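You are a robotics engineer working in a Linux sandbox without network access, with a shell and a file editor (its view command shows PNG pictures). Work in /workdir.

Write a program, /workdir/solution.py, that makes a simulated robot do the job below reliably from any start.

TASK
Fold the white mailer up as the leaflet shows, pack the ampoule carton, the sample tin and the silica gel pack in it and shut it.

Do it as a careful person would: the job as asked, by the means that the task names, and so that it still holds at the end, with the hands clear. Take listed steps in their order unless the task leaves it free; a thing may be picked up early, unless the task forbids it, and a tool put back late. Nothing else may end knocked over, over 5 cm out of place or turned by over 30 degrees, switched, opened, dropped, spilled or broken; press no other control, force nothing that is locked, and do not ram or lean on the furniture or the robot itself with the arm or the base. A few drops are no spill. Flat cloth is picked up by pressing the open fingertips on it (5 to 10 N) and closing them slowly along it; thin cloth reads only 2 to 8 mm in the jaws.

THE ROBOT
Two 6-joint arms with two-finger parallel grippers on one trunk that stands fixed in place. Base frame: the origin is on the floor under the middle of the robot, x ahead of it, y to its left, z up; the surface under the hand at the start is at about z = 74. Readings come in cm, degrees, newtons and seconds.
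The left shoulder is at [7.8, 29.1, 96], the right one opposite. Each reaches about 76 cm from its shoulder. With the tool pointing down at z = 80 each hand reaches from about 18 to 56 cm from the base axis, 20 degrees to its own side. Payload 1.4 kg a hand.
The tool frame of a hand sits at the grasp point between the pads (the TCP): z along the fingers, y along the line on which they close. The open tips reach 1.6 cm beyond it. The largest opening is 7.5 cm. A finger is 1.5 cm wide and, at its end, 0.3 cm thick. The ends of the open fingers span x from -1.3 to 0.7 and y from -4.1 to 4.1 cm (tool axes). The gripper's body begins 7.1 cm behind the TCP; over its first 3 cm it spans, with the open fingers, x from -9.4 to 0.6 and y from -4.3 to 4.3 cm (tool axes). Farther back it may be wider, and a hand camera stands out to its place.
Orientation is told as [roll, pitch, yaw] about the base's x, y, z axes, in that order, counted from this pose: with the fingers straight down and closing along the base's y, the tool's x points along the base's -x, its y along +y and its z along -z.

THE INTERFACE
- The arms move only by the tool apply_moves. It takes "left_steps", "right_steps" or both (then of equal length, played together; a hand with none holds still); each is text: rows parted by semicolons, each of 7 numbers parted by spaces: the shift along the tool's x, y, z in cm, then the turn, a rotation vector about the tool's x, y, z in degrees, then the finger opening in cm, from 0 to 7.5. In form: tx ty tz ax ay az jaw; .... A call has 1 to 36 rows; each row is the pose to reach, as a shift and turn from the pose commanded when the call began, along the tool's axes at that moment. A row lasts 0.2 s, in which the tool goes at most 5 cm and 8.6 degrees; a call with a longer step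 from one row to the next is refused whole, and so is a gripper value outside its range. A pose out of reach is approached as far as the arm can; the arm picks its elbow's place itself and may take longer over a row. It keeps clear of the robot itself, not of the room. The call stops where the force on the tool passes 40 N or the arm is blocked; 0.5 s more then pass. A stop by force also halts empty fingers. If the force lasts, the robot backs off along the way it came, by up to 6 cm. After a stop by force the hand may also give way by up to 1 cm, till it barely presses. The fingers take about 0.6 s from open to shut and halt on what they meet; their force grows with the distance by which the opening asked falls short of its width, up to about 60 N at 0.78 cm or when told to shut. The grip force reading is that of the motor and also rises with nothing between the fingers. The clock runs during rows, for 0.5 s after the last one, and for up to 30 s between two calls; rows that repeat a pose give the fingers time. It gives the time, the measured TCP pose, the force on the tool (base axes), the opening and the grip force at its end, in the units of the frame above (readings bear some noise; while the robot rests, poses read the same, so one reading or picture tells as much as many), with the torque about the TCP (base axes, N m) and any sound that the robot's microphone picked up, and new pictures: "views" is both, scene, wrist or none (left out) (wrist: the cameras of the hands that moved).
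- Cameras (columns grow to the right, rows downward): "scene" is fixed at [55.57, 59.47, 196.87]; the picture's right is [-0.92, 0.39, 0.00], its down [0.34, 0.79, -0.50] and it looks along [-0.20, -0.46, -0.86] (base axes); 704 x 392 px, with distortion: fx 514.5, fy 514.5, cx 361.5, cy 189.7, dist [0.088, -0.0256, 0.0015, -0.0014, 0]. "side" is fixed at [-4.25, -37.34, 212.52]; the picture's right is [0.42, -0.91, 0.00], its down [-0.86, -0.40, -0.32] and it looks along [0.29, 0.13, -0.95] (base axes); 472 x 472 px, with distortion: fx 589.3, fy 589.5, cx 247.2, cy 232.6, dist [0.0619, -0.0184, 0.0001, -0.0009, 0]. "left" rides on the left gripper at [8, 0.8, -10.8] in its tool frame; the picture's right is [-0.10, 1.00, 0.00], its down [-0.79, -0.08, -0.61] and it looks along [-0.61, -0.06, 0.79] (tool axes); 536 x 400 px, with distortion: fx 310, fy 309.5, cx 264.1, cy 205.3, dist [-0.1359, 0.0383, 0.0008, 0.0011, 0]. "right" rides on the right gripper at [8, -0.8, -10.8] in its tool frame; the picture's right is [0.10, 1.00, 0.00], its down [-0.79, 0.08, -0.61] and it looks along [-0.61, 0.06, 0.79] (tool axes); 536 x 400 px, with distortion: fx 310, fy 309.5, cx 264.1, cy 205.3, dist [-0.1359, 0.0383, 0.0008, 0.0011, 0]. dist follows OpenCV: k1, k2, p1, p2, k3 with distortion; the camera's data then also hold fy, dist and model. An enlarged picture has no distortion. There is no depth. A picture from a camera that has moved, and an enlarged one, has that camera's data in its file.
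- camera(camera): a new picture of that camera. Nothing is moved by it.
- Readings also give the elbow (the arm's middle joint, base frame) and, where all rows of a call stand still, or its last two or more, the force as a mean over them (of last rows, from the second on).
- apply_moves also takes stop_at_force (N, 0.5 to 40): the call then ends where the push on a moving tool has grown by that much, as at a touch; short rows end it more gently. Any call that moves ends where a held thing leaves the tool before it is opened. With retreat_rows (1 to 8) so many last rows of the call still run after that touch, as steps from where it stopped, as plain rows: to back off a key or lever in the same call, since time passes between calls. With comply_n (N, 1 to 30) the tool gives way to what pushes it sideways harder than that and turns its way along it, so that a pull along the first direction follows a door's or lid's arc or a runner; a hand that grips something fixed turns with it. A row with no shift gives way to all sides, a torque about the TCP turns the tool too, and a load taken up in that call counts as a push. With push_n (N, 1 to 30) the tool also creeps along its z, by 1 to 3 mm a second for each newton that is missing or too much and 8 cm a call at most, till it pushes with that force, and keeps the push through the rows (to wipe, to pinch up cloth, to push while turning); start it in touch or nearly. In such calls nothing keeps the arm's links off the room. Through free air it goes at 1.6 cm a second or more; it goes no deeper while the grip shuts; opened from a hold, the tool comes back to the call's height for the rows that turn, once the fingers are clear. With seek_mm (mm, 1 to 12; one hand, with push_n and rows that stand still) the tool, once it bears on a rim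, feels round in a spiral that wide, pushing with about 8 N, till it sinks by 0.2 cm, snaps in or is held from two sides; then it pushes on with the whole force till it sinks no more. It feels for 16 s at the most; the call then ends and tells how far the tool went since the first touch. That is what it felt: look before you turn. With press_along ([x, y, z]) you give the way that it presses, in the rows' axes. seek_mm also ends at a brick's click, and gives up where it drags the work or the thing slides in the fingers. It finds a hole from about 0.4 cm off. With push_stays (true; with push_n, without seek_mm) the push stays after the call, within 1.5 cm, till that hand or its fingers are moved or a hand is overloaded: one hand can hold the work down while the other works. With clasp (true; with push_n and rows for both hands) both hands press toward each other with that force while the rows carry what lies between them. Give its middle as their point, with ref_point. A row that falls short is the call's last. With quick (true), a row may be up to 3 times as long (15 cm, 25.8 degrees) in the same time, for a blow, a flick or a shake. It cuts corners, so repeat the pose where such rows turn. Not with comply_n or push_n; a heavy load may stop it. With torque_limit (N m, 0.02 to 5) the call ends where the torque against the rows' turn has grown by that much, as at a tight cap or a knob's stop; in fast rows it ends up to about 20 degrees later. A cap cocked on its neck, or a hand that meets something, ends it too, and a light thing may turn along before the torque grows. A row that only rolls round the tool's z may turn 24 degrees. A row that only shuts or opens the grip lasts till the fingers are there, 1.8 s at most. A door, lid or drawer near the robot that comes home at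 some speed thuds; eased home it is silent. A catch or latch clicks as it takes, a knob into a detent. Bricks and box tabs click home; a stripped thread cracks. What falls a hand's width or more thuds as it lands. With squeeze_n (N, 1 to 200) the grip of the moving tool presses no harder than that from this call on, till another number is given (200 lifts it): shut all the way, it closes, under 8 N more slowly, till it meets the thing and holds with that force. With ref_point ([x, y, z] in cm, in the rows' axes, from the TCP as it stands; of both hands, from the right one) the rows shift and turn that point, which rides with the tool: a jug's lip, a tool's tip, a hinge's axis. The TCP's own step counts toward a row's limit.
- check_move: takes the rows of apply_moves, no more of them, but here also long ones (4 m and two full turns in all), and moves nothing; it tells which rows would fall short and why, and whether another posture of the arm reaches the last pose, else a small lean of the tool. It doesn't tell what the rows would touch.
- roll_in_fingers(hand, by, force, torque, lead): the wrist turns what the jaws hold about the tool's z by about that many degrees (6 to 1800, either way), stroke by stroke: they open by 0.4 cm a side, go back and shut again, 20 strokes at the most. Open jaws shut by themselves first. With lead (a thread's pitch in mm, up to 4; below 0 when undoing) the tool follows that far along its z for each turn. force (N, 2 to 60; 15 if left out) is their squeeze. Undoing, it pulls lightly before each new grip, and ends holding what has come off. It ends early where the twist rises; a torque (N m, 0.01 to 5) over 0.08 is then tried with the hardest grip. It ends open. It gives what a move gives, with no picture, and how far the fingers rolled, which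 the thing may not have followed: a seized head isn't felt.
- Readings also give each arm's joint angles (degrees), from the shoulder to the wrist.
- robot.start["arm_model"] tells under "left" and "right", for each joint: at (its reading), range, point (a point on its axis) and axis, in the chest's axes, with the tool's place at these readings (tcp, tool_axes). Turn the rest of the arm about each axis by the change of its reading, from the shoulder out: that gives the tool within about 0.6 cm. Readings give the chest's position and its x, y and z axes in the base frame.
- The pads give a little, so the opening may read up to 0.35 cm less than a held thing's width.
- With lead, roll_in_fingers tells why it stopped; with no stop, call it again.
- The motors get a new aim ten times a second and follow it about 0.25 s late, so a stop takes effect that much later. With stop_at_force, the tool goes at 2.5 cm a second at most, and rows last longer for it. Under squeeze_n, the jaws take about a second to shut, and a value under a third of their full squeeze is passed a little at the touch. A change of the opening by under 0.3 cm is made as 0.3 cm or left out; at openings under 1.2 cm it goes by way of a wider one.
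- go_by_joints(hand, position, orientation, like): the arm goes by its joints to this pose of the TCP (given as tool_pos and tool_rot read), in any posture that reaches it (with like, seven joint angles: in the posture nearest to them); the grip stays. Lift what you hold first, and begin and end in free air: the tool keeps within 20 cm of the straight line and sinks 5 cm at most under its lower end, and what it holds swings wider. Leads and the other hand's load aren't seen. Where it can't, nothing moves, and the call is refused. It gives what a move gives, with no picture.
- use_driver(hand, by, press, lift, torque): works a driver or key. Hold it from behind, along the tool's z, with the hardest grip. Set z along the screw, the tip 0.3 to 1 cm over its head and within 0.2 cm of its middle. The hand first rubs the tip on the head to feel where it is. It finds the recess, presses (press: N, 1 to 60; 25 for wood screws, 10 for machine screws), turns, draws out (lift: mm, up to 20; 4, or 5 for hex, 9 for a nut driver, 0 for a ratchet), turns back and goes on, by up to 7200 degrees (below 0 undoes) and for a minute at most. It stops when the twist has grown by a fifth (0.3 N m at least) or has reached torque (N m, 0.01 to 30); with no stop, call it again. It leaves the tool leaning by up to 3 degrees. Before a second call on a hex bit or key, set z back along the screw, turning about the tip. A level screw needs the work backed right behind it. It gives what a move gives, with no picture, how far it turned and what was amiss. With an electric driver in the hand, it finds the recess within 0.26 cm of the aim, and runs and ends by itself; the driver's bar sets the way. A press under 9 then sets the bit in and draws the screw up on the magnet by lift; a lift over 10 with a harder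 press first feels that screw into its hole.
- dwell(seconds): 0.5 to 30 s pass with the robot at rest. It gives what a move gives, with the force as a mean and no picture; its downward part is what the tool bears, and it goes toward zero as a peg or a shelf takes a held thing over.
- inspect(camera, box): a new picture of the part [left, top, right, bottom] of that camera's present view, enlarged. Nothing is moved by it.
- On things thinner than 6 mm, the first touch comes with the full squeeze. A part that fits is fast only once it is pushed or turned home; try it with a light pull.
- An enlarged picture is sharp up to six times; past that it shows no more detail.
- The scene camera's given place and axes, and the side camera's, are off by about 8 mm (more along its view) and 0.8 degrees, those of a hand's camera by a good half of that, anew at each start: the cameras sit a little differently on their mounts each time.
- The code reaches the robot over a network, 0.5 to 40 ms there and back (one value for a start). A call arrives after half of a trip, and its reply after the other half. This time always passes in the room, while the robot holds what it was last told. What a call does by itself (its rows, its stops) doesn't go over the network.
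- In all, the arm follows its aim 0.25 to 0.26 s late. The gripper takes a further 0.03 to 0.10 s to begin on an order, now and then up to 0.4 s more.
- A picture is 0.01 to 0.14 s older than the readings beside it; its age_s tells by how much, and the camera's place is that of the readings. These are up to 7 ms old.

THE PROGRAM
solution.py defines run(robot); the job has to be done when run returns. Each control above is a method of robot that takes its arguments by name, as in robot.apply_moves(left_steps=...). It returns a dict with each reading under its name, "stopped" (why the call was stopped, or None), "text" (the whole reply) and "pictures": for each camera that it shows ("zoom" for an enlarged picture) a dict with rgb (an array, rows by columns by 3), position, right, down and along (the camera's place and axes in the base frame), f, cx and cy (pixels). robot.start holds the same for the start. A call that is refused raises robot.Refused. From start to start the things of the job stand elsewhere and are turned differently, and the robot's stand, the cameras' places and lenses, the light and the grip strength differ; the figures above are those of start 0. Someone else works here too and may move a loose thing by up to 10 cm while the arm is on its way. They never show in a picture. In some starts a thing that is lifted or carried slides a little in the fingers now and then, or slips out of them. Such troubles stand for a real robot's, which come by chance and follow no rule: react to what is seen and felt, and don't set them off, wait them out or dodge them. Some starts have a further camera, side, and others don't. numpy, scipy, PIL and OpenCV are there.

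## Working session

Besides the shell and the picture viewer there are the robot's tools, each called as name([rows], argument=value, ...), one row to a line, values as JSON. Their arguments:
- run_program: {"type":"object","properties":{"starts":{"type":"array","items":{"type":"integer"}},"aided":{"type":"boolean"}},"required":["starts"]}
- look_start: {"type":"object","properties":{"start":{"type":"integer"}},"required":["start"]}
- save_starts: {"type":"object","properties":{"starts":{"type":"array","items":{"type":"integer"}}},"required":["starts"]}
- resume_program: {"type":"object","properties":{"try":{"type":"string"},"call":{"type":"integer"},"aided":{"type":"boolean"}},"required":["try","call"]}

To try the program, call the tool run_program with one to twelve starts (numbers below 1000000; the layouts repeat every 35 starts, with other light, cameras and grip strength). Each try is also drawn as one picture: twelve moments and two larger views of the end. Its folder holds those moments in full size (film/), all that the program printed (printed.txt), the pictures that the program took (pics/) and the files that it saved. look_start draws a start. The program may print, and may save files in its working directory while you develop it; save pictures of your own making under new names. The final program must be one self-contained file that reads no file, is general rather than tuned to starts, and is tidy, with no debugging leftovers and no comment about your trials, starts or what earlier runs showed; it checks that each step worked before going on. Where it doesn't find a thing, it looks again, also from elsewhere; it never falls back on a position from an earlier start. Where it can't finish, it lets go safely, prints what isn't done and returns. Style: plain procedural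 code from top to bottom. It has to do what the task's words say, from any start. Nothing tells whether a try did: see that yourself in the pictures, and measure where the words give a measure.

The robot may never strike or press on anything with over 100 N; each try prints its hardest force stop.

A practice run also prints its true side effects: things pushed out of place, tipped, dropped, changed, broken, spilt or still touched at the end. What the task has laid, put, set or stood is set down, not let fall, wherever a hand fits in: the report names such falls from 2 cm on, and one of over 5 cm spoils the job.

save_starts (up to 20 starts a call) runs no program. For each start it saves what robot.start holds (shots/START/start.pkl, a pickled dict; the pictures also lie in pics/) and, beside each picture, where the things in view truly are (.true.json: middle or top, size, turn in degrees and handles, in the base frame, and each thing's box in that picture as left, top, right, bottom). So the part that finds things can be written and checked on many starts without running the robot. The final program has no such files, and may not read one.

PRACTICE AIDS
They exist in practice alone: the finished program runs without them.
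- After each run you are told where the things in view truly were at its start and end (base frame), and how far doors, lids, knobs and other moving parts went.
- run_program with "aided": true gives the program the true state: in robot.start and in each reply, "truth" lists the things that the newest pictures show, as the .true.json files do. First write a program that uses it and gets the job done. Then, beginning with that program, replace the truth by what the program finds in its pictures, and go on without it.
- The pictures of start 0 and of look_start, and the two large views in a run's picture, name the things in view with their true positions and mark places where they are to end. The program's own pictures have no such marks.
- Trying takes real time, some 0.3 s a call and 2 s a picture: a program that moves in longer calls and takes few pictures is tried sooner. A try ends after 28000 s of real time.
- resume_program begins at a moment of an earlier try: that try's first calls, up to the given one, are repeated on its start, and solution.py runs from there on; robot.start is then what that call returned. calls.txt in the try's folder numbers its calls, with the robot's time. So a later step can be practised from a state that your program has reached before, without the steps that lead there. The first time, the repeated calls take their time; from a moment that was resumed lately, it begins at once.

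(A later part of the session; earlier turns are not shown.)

```bash
cd /workdir; ls; wc -l src/*.py exp/*.py tools/*.py
```

```text
build.py
exp
pics
runs
shots
solution.py
src
start0
tmp
tools
  184 src/arm.py
  119 src/calib.py
   48 src/head.py
   59 src/model.py
   79 src/vision.py
   23 exp/cal.py
  233 exp/common.py
   11 exp/e1.py
   17 exp/e2.py
   15 exp/e3.py
   16 exp/e4.py
   13 exp/e5.py
    8 exp/e6.py
   19 exp/e7.py
   12 exp/e8.py
   22 exp/f1.py
   17 exp/f2.py
   27 exp/f3.py
   35 exp/k1.py
   77 tools/calfit.py
   25 tools/calmodel.py
   13 tools/cam.py
    6 tools/env.py
   24 tools/geo.py
   32 tools/kin.py
   15 tools/mont.py
   70 tools/plan.py
   36 tools/shape.py
   11 tools/summ.py
 1266 total
```

```bash
cd /workdir; cat src/head.py src/model.py src/arm.py
```

```text
"""Fold the white mailer, pack the carton, the tin and the gel pack in it and shut it.

Lengths are in cm and angles in degrees unless a name says otherwise."""
import cv2
import numpy as np
from scipy.ndimage import map_coordinates
from scipy.optimize import least_squares
from scipy.spatial.transform import Rotation

HANDS = ("left", "right")
S = {}


class Trouble(Exception):
    """A step did not work and cannot be made good."""


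def turn(axis, degrees):
    """The rotation about a unit axis."""
    x, y, z = axis
    k = np.array([[0, -z, y], [z, 0, -x], [-y, x, 0.0]])
    a = np.radians(degrees)
    return np.eye(3) + np.sin(a) * k + (1 - np.cos(a)) * (k @ k)


def from_vector(degrees):
    size = np.linalg.norm(degrees)
    return turn(np.asarray(degrees) / size, size) if size > 1e-12 else np.eye(3)


def to_vector(rot):
    return np.degrees(Rotation.from_matrix(rot).as_rotvec())


def unit(v):
    v = np.asarray(v, float)
    return v / np.linalg.norm(v, axis=-1, keepdims=True)


def wrap(degrees):
    return (degrees + 180) % 360 - 180


def cross(a, b):
    return a[..., [1, 2, 0]] * b[..., [2, 0, 1]] - a[..., [2, 0, 1]] * b[..., [1, 2, 0]]


X, Y, Z = np.eye(3)
# ---------------------------------------------------------------- the mailer's shape
TABLE = 74.0
CARD = 0.25


def mirrored(outline):
    return [(-x, y) for x, y in outline]


def flipped(outline):
    return [(x, -y) for x, y in outline]


def make_panels():
    """Name -> (parent, point on the crease, crease direction, outline), all as on the flat blank.

    x runs to the mailer's right and y toward its lid. A positive angle folds a panel up."""
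    ear = [(9.0, 6.15), (14.2, 6.25), (14.55, 6.65), (14.55, 10.6), (12.05, 12.0), (9.0, 12.25)]
    wall = [(9.32, -6.05), (15.83, -6.05), (15.83, 6.05), (9.32, 6.05)]
    top = [(15.83, -5.7), (16.5, -5.7), (16.5, 5.7), (15.83, 5.7)]
    inner = [(16.5, -5.68), (22.92, -5.37), (22.92, 5.37), (16.5, 5.68)]
    wing = [(8.21, 12.65), (9.8, 13.1), (11.2, 14.1), (12.6, 15.7), (13.88, 17.7), (13.88, 21.45), (8.21, 23.4)]
    tuck = [(7.83, 23.84), (7.83, 27.8), (7.25, 29.1), (5.9, 29.7)]
    notch = [(1.0, -12.42), (0.7, -11.7), (0.0, -11.42), (-0.7, -11.7), (-1.0, -12.42)]
    panels = {
        "base": (None, (0, 0), (1, 0), [(-9.32, -5.9), (9.32, -5.9), (9.32, 5.9), (-9.32, 5.9)]),
        "front": ("base", (0, -5.9), (-1, 0), [(-9.0, -12.42), (-9.0, -5.9), (9.0, -5.9), (9.0, -12.42)] + notch),
        "back": ("base", (0, 5.9), (1, 0), [(-9.0, 5.9), (9.0, 5.9), (9.0, 12.4), (-9.0, 12.4)]),
        "lid": ("back", (0, 12.4), (1, 0), [(-8.21, 12.4), (8.21, 12.4), (8.21, 23.84), (-8.21, 23.84)]),
        "tuck": ("lid", (0, 23.84), (1, 0), tuck + mirrored(tuck)[::-1]),
    }
    for name, s in (("R", 1), ("L", -1)):
        side = list if s > 0 else mirrored
        panels["front ear " + name] = ("front", (9.0 * s, 0), (0, -s), side(flipped(ear)))
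        panels["back ear " + name] = ("back", (9.0 * s, 0), (0, -s), side(ear))
        panels["wall " + name] = ("base", (9.32 * s, 0), (0, -s), side(wall))
        panels["top " + name] = ("wall " + name, (15.83 * s, 0), (0, -s), side(top))
        panels["inner " + name] = ("top " + name, (16.5 * s, 0), (0, -s), side(inner))
        panels["wing " + name] = ("lid", (8.21 * s, 0), (0, -s), side(wing))
    return panels


PANELS = make_panels()


def panel_frames(angles):
    """Name -> (rotation, shift) that take a panel from the flat blank to its place when the creases have these angles."""
    frames = {}
    for name, (parent, point, direction, _) in PANELS.items():
        rot, shift = frames.get(parent, (np.eye(3), np.zeros(3)))
        bend, point = turn((*direction, 0), angles.get(name, 0)), np.array([*point, CARD / 2])
        frames[name] = (rot @ bend, shift + rot @ (point - bend @ point))
    return frames


def on_panel(name, angles, x, y, off=0.0):
    """Where a point of a panel is in the mailer's frame; off leads from the card's middle to its inner face."""
    rot, shift = panel_frames(angles)[name]
    return rot @ (x, y, CARD / 2 + off) + shift
# ---------------------------------------------------------------- the arms
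JOINTS = [0, 1, 3, 4, 5, 6]
DOWN = np.diag([-1.0, 1.0, -1.0])
TIP = np.array([-0.12, 0.0, 1.6])
STIFFNESS = np.array([260, 330, 320, 22, 17, 10.0])  # of the joints, N m per radian
# What is unknown about an arm: joint zeros, sag, base shift, base tilt, camera shift, camera tilt.
ERROR_MEAN = np.r_[np.zeros(6), 0, 0.03, 0.04, 0.55, 0.15, 0, np.zeros(12)]
ERROR_SPREAD = np.r_[0.4, 0.4, 0.4, 2.5, 2.5, 2.5, 0.001, 0.05, 0.08, 0.15, 0.2, 0.001,
                     1.2, 1.2, 0.8, 0.3, 0.4, 0.1, 0.45, 0.45, 0.45, 0.45, 0.45, 0.45]


def from_rpy(rpy):
    return turn(Z, rpy[2]) @ turn(Y, rpy[1]) @ turn(X, rpy[0]) @ DOWN


def to_rpy(rot):
    return Rotation.from_matrix(rot @ DOWN).as_euler("xyz", degrees=True)


def set_up(robot):
    start = robot.start
    chest, axes = np.array(start["chest position"]), np.array(start["chest axes"]).T
    S.update(robot=robot, reply=start, arm={}, error={}, aim={}, jaw={}, meant={})
    for hand in HANDS:
        m = start["arm_model"][hand]
        S["arm"][hand] = dict(
            at=np.array(m["at"])[JOINTS], limits=np.array(m["range"])[JOINTS],
            points=np.array(m["point"])[JOINTS] @ axes.T + chest, axes=unit(np.array(m["axis"])[JOINTS] @ axes.T),
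            tcp=axes @ m["tcp"] + chest, rot=Rotation.from_matrix(axes @ np.array(m["tool_axes"]).T).as_matrix())
        S["error"][hand] = ERROR_MEAN.copy()
        S["aim"][hand] = read_pose(hand)
        S["jaw"][hand] = start[hand + "_width"]


def read_pose(hand):
    return np.array(S["reply"][hand + "_tool_pos"]), from_rpy(S["reply"][hand + "_tool_rot"])


def read_joints(hand):
    return np.array(S["reply"][hand + "_joint angles"])[JOINTS]


def chain(hand, q):
    """The TCP's place and axes, and each joint's place and axis, as the motors would read them."""
    arm = S["arm"][hand]
    rot, shift, points, axes = np.eye(3), np.zeros(3), [], []
    for point, axis, angle in zip(arm["points"], arm["axes"], q - arm["at"]):
        points.append(rot @ point + shift)
        axes.append(rot @ axis)
        rot = rot @ turn(axis, angle)
        shift = points[-1] - rot @ point
    return rot @ arm["tcp"] + shift, rot @ arm["rot"], np.array(points), np.array(axes)


def weight_torques(hand, q):
    p, rot, points, axes = chain(hand, q)
    middles = [(points[1] + points[2]) / 2, (points[2] + points[3]) / 2, points[4], p + rot @ (-4.4, 0, -10)]
    torques = np.zeros(6)
    for middle, mass, last in zip(middles, (1.3, 1.0, 0.7, 0.8), (2, 3, 4, 6)):
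        torques[:last] += (axes[:last] * cross(middle - points[:last], -0.098 * mass * Z)).sum(1)
    return torques


def true_chain(hand, q, error=None, torques=None):
    """Like chain, but where the arm truly is."""
    error = S["error"][hand] if error is None else error
    torques = weight_torques(hand, q) if torques is None else torques
    p, rot, points, axes = chain(hand, q + error[:6] + error[6:12] * torques)
    foot, tilt = S["arm"][hand]["points"][0], from_vector(error[15:18])
    shift = foot + error[12:15] - tilt @ foot
    return tilt @ p + shift, tilt @ rot, points @ tilt.T + shift, axes @ tilt.T


def solve(hand, tip, rot, q, rounds=40):
    """The joint readings that truly bring the fingertips to a pose, and by how much they miss it."""
    limits = S["arm"][hand]["limits"]
    goal = tip - rot @ TIP
    for _ in range(rounds):
        p, now, points, axes = true_chain(hand, q)
        miss = np.r_[goal - p, np.radians(20 * to_vector(rot @ now.T))]
        if np.linalg.norm(miss) < 0.01:
            break
        jac = np.vstack([cross(axes, p - points).T, 20 * axes.T])
        step = np.degrees(np.linalg.solve(jac.T @ jac + 0.5 * np.eye(6), jac.T @ miss))
        q = np.clip(q + step * min(1, 25 / np.abs(step).max()), limits[:, 0] + 1, limits[:, 1] - 1)
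    return q, np.linalg.norm(miss)


def tip_pose(hand):
    """Where the middle between the fingertips truly is, and the tool's axes."""
    q = read_joints(hand)
    p, rot = true_chain(hand, q)[:2]
    p = p + read_pose(hand)[0] - chain(hand, q)[0]
    return p + rot @ TIP, rot


def aimed_pose(hand):
    """The true pose that the arm was last told to take, and the joint readings that go with it."""
    p, rot = S["aim"][hand]
    q = read_joints(hand)
    for _ in range(4):
        now, now_rot, points, axes = chain(hand, q)
        jac = np.vstack([cross(axes, now - points).T, 20 * axes.T])
        miss = np.r_[p - now, np.radians(20 * to_vector(rot @ now_rot.T))]
        q = q + np.degrees(np.linalg.solve(jac.T @ jac + 0.5 * np.eye(6), jac.T @ miss))
    p, rot = true_chain(hand, q)[:2]
    return p + rot @ TIP, rot, q


def send(rows, **options):
    """Play rows of (TCP place, axes, opening) as the motors read them, for one hand or both."""
    count = len(next(iter(rows.values())))
    for hand in rows:
        S["meant"].pop(hand, None)
    for first in range(0, count, 36):
        steps = {}
        for hand, poses in rows.items():
            p0, rot0 = S["aim"][hand]
            steps[hand + "_steps"] = ";".join(
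                " ".join("%.3f" % v for v in (*(rot0.T @ (p - p0)), *to_vector(rot0.T @ rot), np.clip(jaw, 0, 7.5)))
                for p, rot, jaw in poses[first:first + 36])
        S["reply"] = S["robot"].apply_moves(**steps, **options)
        short = [hand for hand in rows if hand + " hand out of reach" in S["reply"]["text"]]
        for hand, poses in rows.items():
            p, rot, S["jaw"][hand] = poses[first:first + 36][-1]
            S["aim"][hand] = read_pose(hand) if S["reply"]["stopped"] or hand in short else (p, rot)
        if S["reply"]["stopped"] or short:
            print("!!", S["reply"]["stopped"], [l for l in S["reply"]["text"].split("\n") if "out of reach" in l])
            return False
    return True


def move(paths, step=2.5, **options):
    """Take the fingertips through true poses (tip, axes, opening[, push in N]), at most step cm in a row.

    paths holds one list of poses for each hand that moves; the lists are played together.
    A push is made by aiming the soft joints beyond the pose."""
    paths = {hand: [(np.asarray(pose[0], float), *pose[1:], np.zeros(3))[:4] for pose in path] for hand, path in paths.items()}
    last = {hand: meant_pose(hand) for hand in paths}
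    joints = {hand: aimed_pose(hand)[2] for hand in paths}
    rows = {hand: [] for hand in paths}
    for i in range(max(map(len, paths.values()))):
        goals = {hand: path[min(i, len(path) - 1)] for hand, path in paths.items()}
        turns = {hand: to_vector(goals[hand][1] @ last[hand][1].T) for hand in paths}
        count = max(max(np.linalg.norm(goals[hand][0] - last[hand][0]) / step,
                        np.linalg.norm(goals[hand][3] - last[hand][3]) / 5,
                        np.linalg.norm(turns[hand]) / min(7.0, 3 + 2.5 * step), 1) for hand in paths)
        count = int(np.ceil(count - 1e-6))
        for hand in paths:
            (p0, rot0, jaw0, push0), (p1, _, jaw1, push1) = last[hand], goals[hand]
            for t in np.arange(1, count + 1) / count:
                tip = p0 + t * (p1 - p0)
                q, miss = solve(hand, tip, from_vector(t * turns[hand]) @ rot0, joints[hand])
                if miss > 1.0:
                    raise Trouble("the %s hand cannot reach %s" % (hand, np.round(p1, 1)))
                joints[hand] = q
                points, axes = chain(hand, q)[2:]
                give = np.degrees(cross(axes, (tip - points) / 100) @ (push0 + t * (push1 - push0)) / STIFFNESS)
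                rows[hand].append((*chain(hand, q + give)[:2], jaw0 + t * (jaw1 - jaw0)))
        last = goals
    done = send(rows, **options)
    if done:
        S["meant"].update(last)
    return done


def meant_pose(hand):
    """The last pose of the last path, or else the pose that the arm aims at."""
    return S["meant"].get(hand) or (*aimed_pose(hand)[:2], S["jaw"][hand], np.zeros(3))


def swing(hand, tip, rot, jaw=None, **options):
    """Go through free air by turning all joints evenly."""
    q0 = aimed_pose(hand)[2]
    q1, miss = solve(hand, np.asarray(tip, float), rot, q0)
    if miss > 1.0:
        raise Trouble("the %s hand cannot reach %s" % (hand, np.round(tip, 1)))
    jaw = S["jaw"][hand] if jaw is None else jaw
    for count in range(2, 200):
        poses = [S["aim"][hand]] + [chain(hand, q0 + t * (q1 - q0))[:2] for t in np.arange(1, count + 1) / count]
        if all(np.linalg.norm(b[0] - a[0]) < 4.5 and np.linalg.norm(to_vector(b[1] @ a[1].T)) < 8
               for a, b in zip(poses, poses[1:])):
            break
    return send({hand: [(p, r, jaw) for p, r in poses[1:]]}, **options)
```

```bash
cd /workdir; cat src/vision.py src/calib.py; cat build.py; cat src/ORDER
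```

```text
# ---------------------------------------------------------------- pictures
def camera_axes(picture):
    return np.column_stack([picture["right"], picture["down"], picture["along"]])


def shot_of(name, picture):
    """A picture together with what is needed to work out later where its camera truly was."""
    shot = dict(name=name, rgb=picture["rgb"], f=np.array([picture["f"], picture.get("fy", picture["f"])]),
                middle=np.array([picture["cx"], picture["cy"]]), dist=np.array(picture.get("dist", np.zeros(5))),
                given=(np.array(picture["position"]), Rotation.from_matrix(camera_axes(picture)).as_matrix()))
    if name in HANDS:
        shot.update(q=read_joints(name), jaw=S["reply"][name + "_width"])
        shot["torques"] = weight_torques(name, shot["q"])
        p, rot = chain(name, shot["q"])[:2]
        shot["mount"] = (rot.T @ (shot["given"][0] - p), rot.T @ shot["given"][1])
    shot["pose"] = camera_pose(shot)
    return shot


def camera_pose(shot, error=None):
    name = shot["name"]
    if name in HANDS:
        error = S["error"][name] if error is None else error
        p, rot = true_chain(name, shot["q"], error, shot["torques"])[:2]
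        return p + rot @ (shot["mount"][0] + error[18:21]), rot @ from_vector(error[21:24]) @ shot["mount"][1]
    error = S["error"].get(name, np.zeros(6)) if error is None else error
    return shot["given"][0] + error[:3], from_vector(error[3:]) @ shot["given"][1]


def look(name, box=None):
    if box is None:
        return shot_of(name, S["robot"].camera(camera=name)["pictures"][name])
    return shot_of(name, S["robot"].inspect(camera=name, box=[int(v) for v in box])["pictures"]["zoom"])


def project(shot, points, pose=None):
    """Pixels of points, and whether they are in the picture."""
    p, rot = shot["pose"] if pose is None else pose
    local = (points - p) @ rot
    xy = local[..., :2] / np.maximum(local[..., 2:], 1e-3)
    x, y = xy[..., 0], xy[..., 1]
    r = np.minimum(x * x + y * y, 3.0)
    k1, k2, p1, p2, k3 = shot["dist"]
    gain = 1 + r * (k1 + r * (k2 + r * k3))
    pixels = np.stack([x * gain + 2 * p1 * x * y + p2 * (r + 2 * x * x),
                       y * gain + 2 * p2 * x * y + p1 * (r + 2 * y * y)], -1) * shot["f"] + shot["middle"]
    height, width = shot["rgb"].shape[:2]
    inside = ((r < 2.0) & (local[..., 2] > 1) & (pixels[..., 0] > 2) & (pixels[..., 0] < width - 3)
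              & (pixels[..., 1] > 2) & (pixels[..., 1] < height - 3))
    return pixels, inside


def nudged(pose, change):
    return pose[0] + change[:3], from_vector(change[3:6]) @ pose[1]


def sample(image, pixels):
    return map_coordinates(image, [pixels[..., 1], pixels[..., 0]], order=1, mode="nearest")


def fingertips_in(shot):
    """Pixels of the two open fingertips in a hand's own picture, or None where they don't stand out."""
    grey = cv2.GaussianBlur(shot["rgb"].max(2).astype(np.float32), (0, 0), 0.7)
    found = []
    for side in (-1, 1):
        corner = np.array([0.52, side * (shot["jaw"] / 2 + 0.17), 1.6])
        u, v = project(shot, corner, shot["mount"])[0].astype(int)
        patch = cv2.resize(grey[v - 35:v + 50, u - 40:u + 40], None, fx=4, fy=4, interpolation=cv2.INTER_LINEAR)
        dark, light = np.percentile(patch, 4), np.percentile(patch, 55)
        _, labels, stats, _ = cv2.connectedComponentsWithStats((patch < (dark + light) / 2).astype(np.uint8))
        low = np.bincount(labels[-1], minlength=2)[1:]
        if light < 1.8 * dark + 15 or low.max() == 0:
            return None
        rows, columns = np.nonzero(labels == 1 + low.argmax())
        top = rows.min()
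        if top < 4 or (rows == top + 24).sum() > 70:
            return None
        found.append([u - 40 + (columns[rows <= top + 10].mean() - 1.5) / 4, v - 35 + (top - 1.0) / 4])
    return np.array(found)
# ---------------------------------------------------------------- the flat blank as a calibration target
def on_blank(x, y):
    return any(cv2.pointPolygonTest(np.array(panel[3], np.float32), (float(x), float(y)), False) >= 0
               for panel in PANELS.values())


def make_outline():
    """Points on the flat blank's rim and slots, with the direction that leads off the card."""
    points, outward = [], []
    for panel in PANELS.values():
        corners = np.array(panel[3])
        for a, b in zip(corners, np.roll(corners, -1, 0)):
            count = max(1, int(np.linalg.norm(b - a) / 0.5))
            normal = unit([b[1] - a[1], a[0] - b[0]])
            for p in a + np.outer((np.arange(count) + 0.5) / count, b - a):
                by_tab = abs(p[0]) > 22.8 and 1.9 < abs(p[1]) < 4.4
                for n in (normal, -normal):
                    if not (by_tab or on_blank(*(p + 0.1 * n)) or on_blank(*(p + 0.8 * n))):
                        points.append([*p, CARD])
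                        outward.append([*n, 0])
    for sx in (1, -1):
        for sy in (1, -1):
            for y in (2.3, 2.8, 3.4, 4.0):
                points += [[8.75 * sx + 0.24 * e, sy * y, CARD] for e in (1, -1)]
                outward += [[-e, 0, 0] for e in (1, -1)]
            points += [[8.75 * sx, sy * y, CARD] for y in (1.9, 4.4)]
            outward += [[0, sy * e, 0] for e in (1, -1)]
    return np.array(points), np.array(outward, float)


OUTLINE, OUTWARD = make_outline()


def box_frame(place=None):
    """Origin and axes of the mailer that lies at place = (x, y, heading)."""
    x, y, heading = S["box"] if place is None else place
    return np.array([x, y, TABLE]), turn(Z, heading)


def sight_blank(shot, radii):
    """Fit the camera's pose to the flat blank's outline. Adds the pose in the blank's frame to the shot."""
    image = cv2.GaussianBlur(shot["rgb"].astype(np.float32), (0, 0), 0.7)
    origin, axes = box_frame()
    start = (axes.T @ (shot["pose"][0] - origin), axes.T @ shot["pose"][1])
    bright = np.percentile(image[..., 0], 80)
    change = np.zeros(6)
    for radius in radii:
        pose = nudged(start, change)
        pixels, inside = project(shot, OUTLINE, pose)
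        along = unit(project(shot, OUTLINE + 0.01 * cross(OUTWARD, Z), pose)[0] - pixels + 1e-9)
        normal = project(shot, OUTLINE + 0.01 * OUTWARD, pose)[0] - pixels + 1e-9
        normal = unit(normal - along * (normal * along).sum(1, keepdims=True) + 1e-12)
        offsets = np.arange(-radius - 2, radius + 2.1, 0.5)
        lines = pixels[:, None] + offsets[None, :, None] * normal[:, None]
        blue, red = sample(image[..., 2], lines), sample(image[..., 0], lines)
        drop = (blue[:, 2:-6] - blue[:, 6:-2]) * (red[:, 8:] > 0.45 * bright) * (blue[:, :-8] > 0.68 * red[:, :-8])
        offsets = offsets[4:-4]
        best = np.clip((drop * (1 - 0.5 * (offsets / radius) ** 2)).argmax(1), 1, len(offsets) - 2)
        a, b, c = (drop[np.arange(len(best)), best + k] for k in (-1, 0, 1))
        found = offsets[best] + 0.5 * np.clip(0.5 * (a - c) / np.minimum(a - 2 * b + c, -1e-6), -1, 1)
        use = inside & (b > 0.08 * bright)
        if use.sum() < 40:
            return False
        jac = np.column_stack([((project(shot, OUTLINE, nudged(start, change + 1e-3 * e))[0] - pixels) * normal).sum(1)
                               for e in np.eye(6)])[use] / 1e-3
        prior = np.diag(1 / np.array([1, 1, 1, 3.5, 3.5, 3.5]) ** 2) * (radius / 6) ** 2 * (9 if radius > 10 else 1)
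        step = np.zeros(6)
        for _ in range(6):
            weight = 1 / (1 + ((found[use] - jac @ step) / (radius / 6)) ** 2)
            step = np.linalg.solve(jac.T @ (jac * weight[:, None]) + prior, jac.T @ (weight * found[use]) - prior @ change)
        change = change + step
    good = np.abs(found[use] - jac @ step) < 1
    if good.sum() < 50 or good.mean() < 0.7:
        return False
    spread = np.linalg.inv(jac[good].T @ jac[good] / 1.5 ** 2 + 1e-6 * np.eye(6))
    spread += np.diag(np.array([0.05, 0.05, 0.04, 0.1, 0.1, 0.1]) ** 2)
    shot.update(sighted=nudged(start, change), weight=np.linalg.cholesky(np.linalg.inv(spread)).T, lay=len(S["lays"]) - 1)
    return True


def calibrate():
    """Find the arms' and cameras' errors and the places where the blank lay from all sightings of it."""
    shots = S["sightings"]
    names = [*HANDS, "scene"]
    mean = np.r_[ERROR_MEAN, ERROR_MEAN, np.zeros(6)]
    spread = np.r_[ERROR_SPREAD, ERROR_SPREAD, 0.8, 0.8, 1.0, 0.7, 0.7, 0.7]
    parts = dict(zip(names, (slice(0, 24), slice(24, 48), slice(48, 54))))

    def shot_misfit(shot, values):
        error = values[parts[shot["name"]]]
        origin, axes = box_frame(values[54 + 3 * shot["lay"]:57 + 3 * shot["lay"]])
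        p, rot = camera_pose(shot, error)
        off = np.r_[axes.T @ (p - origin) - shot["sighted"][0], to_vector(axes.T @ rot @ shot["sighted"][1].T)]
        misfit = shot["weight"] @ off
        if shot.get("tips") is not None:
            mount = (shot["mount"][0] + error[18:21], from_vector(error[21:24]) @ shot["mount"][1])
            corners = np.array([[0.52, side * (shot["jaw"] / 2 + 0.17), 1.6] for side in (-1, 1)])
            misfit = np.r_[misfit, (project(shot, corners, mount)[0] - shot["tips"]).ravel() / 1.5]
        return misfit

    values = np.r_[S["error"]["left"], S["error"]["right"], S["error"].get("scene", np.zeros(6)), np.ravel(S["lays"])]
    prior = np.diag(np.r_[1 / spread ** 2, np.full(len(values) - 54, 1e-4)])
    centre = np.r_[mean, values[54:]]
    for count in range(6):
        normal, gradient = prior.copy(), prior @ (values - centre)
        for shot in shots:
            misfit = shot_misfit(shot, values)
            used = [*range(54)[parts[shot["name"]]], *range(54 + 3 * shot["lay"], 57 + 3 * shot["lay"])]
            jac = np.zeros((len(misfit), len(values)))
            for i in used:
                jac[:, i] = (shot_misfit(shot, values + 1e-4 * (np.arange(len(values)) == i)) - misfit) / 1e-4
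            shot["misfit"] = np.sqrt(np.mean(misfit ** 2))
            weight = 1 / (1 + (shot["misfit"] / 2.5) ** 2) if count > 1 else 1
            normal += weight * jac.T @ jac
            gradient += weight * jac.T @ misfit
        values = values - np.linalg.solve(normal, gradient)
    S["error"] = {name: values[parts[name]] for name in names}
    S["lays"] = list(values[54:].reshape(-1, 3))
    S["box"] = S["lays"][-1].copy()
import sys,pickle,base64
# build.py exp/file.py [state.pkl]   or   build.py final
parts=open('src/ORDER').read().split()
txt='\n\n'.join(open(f'src/{p}.py').read() for p in parts)
if sys.argv[1]=='final': txt+='\n\n'+open('src/main.py').read()
else:
    txt+='\n\n'+open('exp/common.py').read()
    if len(sys.argv)>2:
        txt+='\nSTATE=%r\ndef restore(robot):\n    import base64\n    S.update(pickle.loads(base64.b64decode(STATE)));S.update(robot=robot,reply=robot.start);S.setdefault("meant",{})\n'%base64.b64encode(open(sys.argv[2],'rb').read())
    txt+='\n\n'+open(sys.argv[1]).read()
open('solution.py','w').write(txt)
compile(txt,'solution.py','exec')
head model arm vision calib
```

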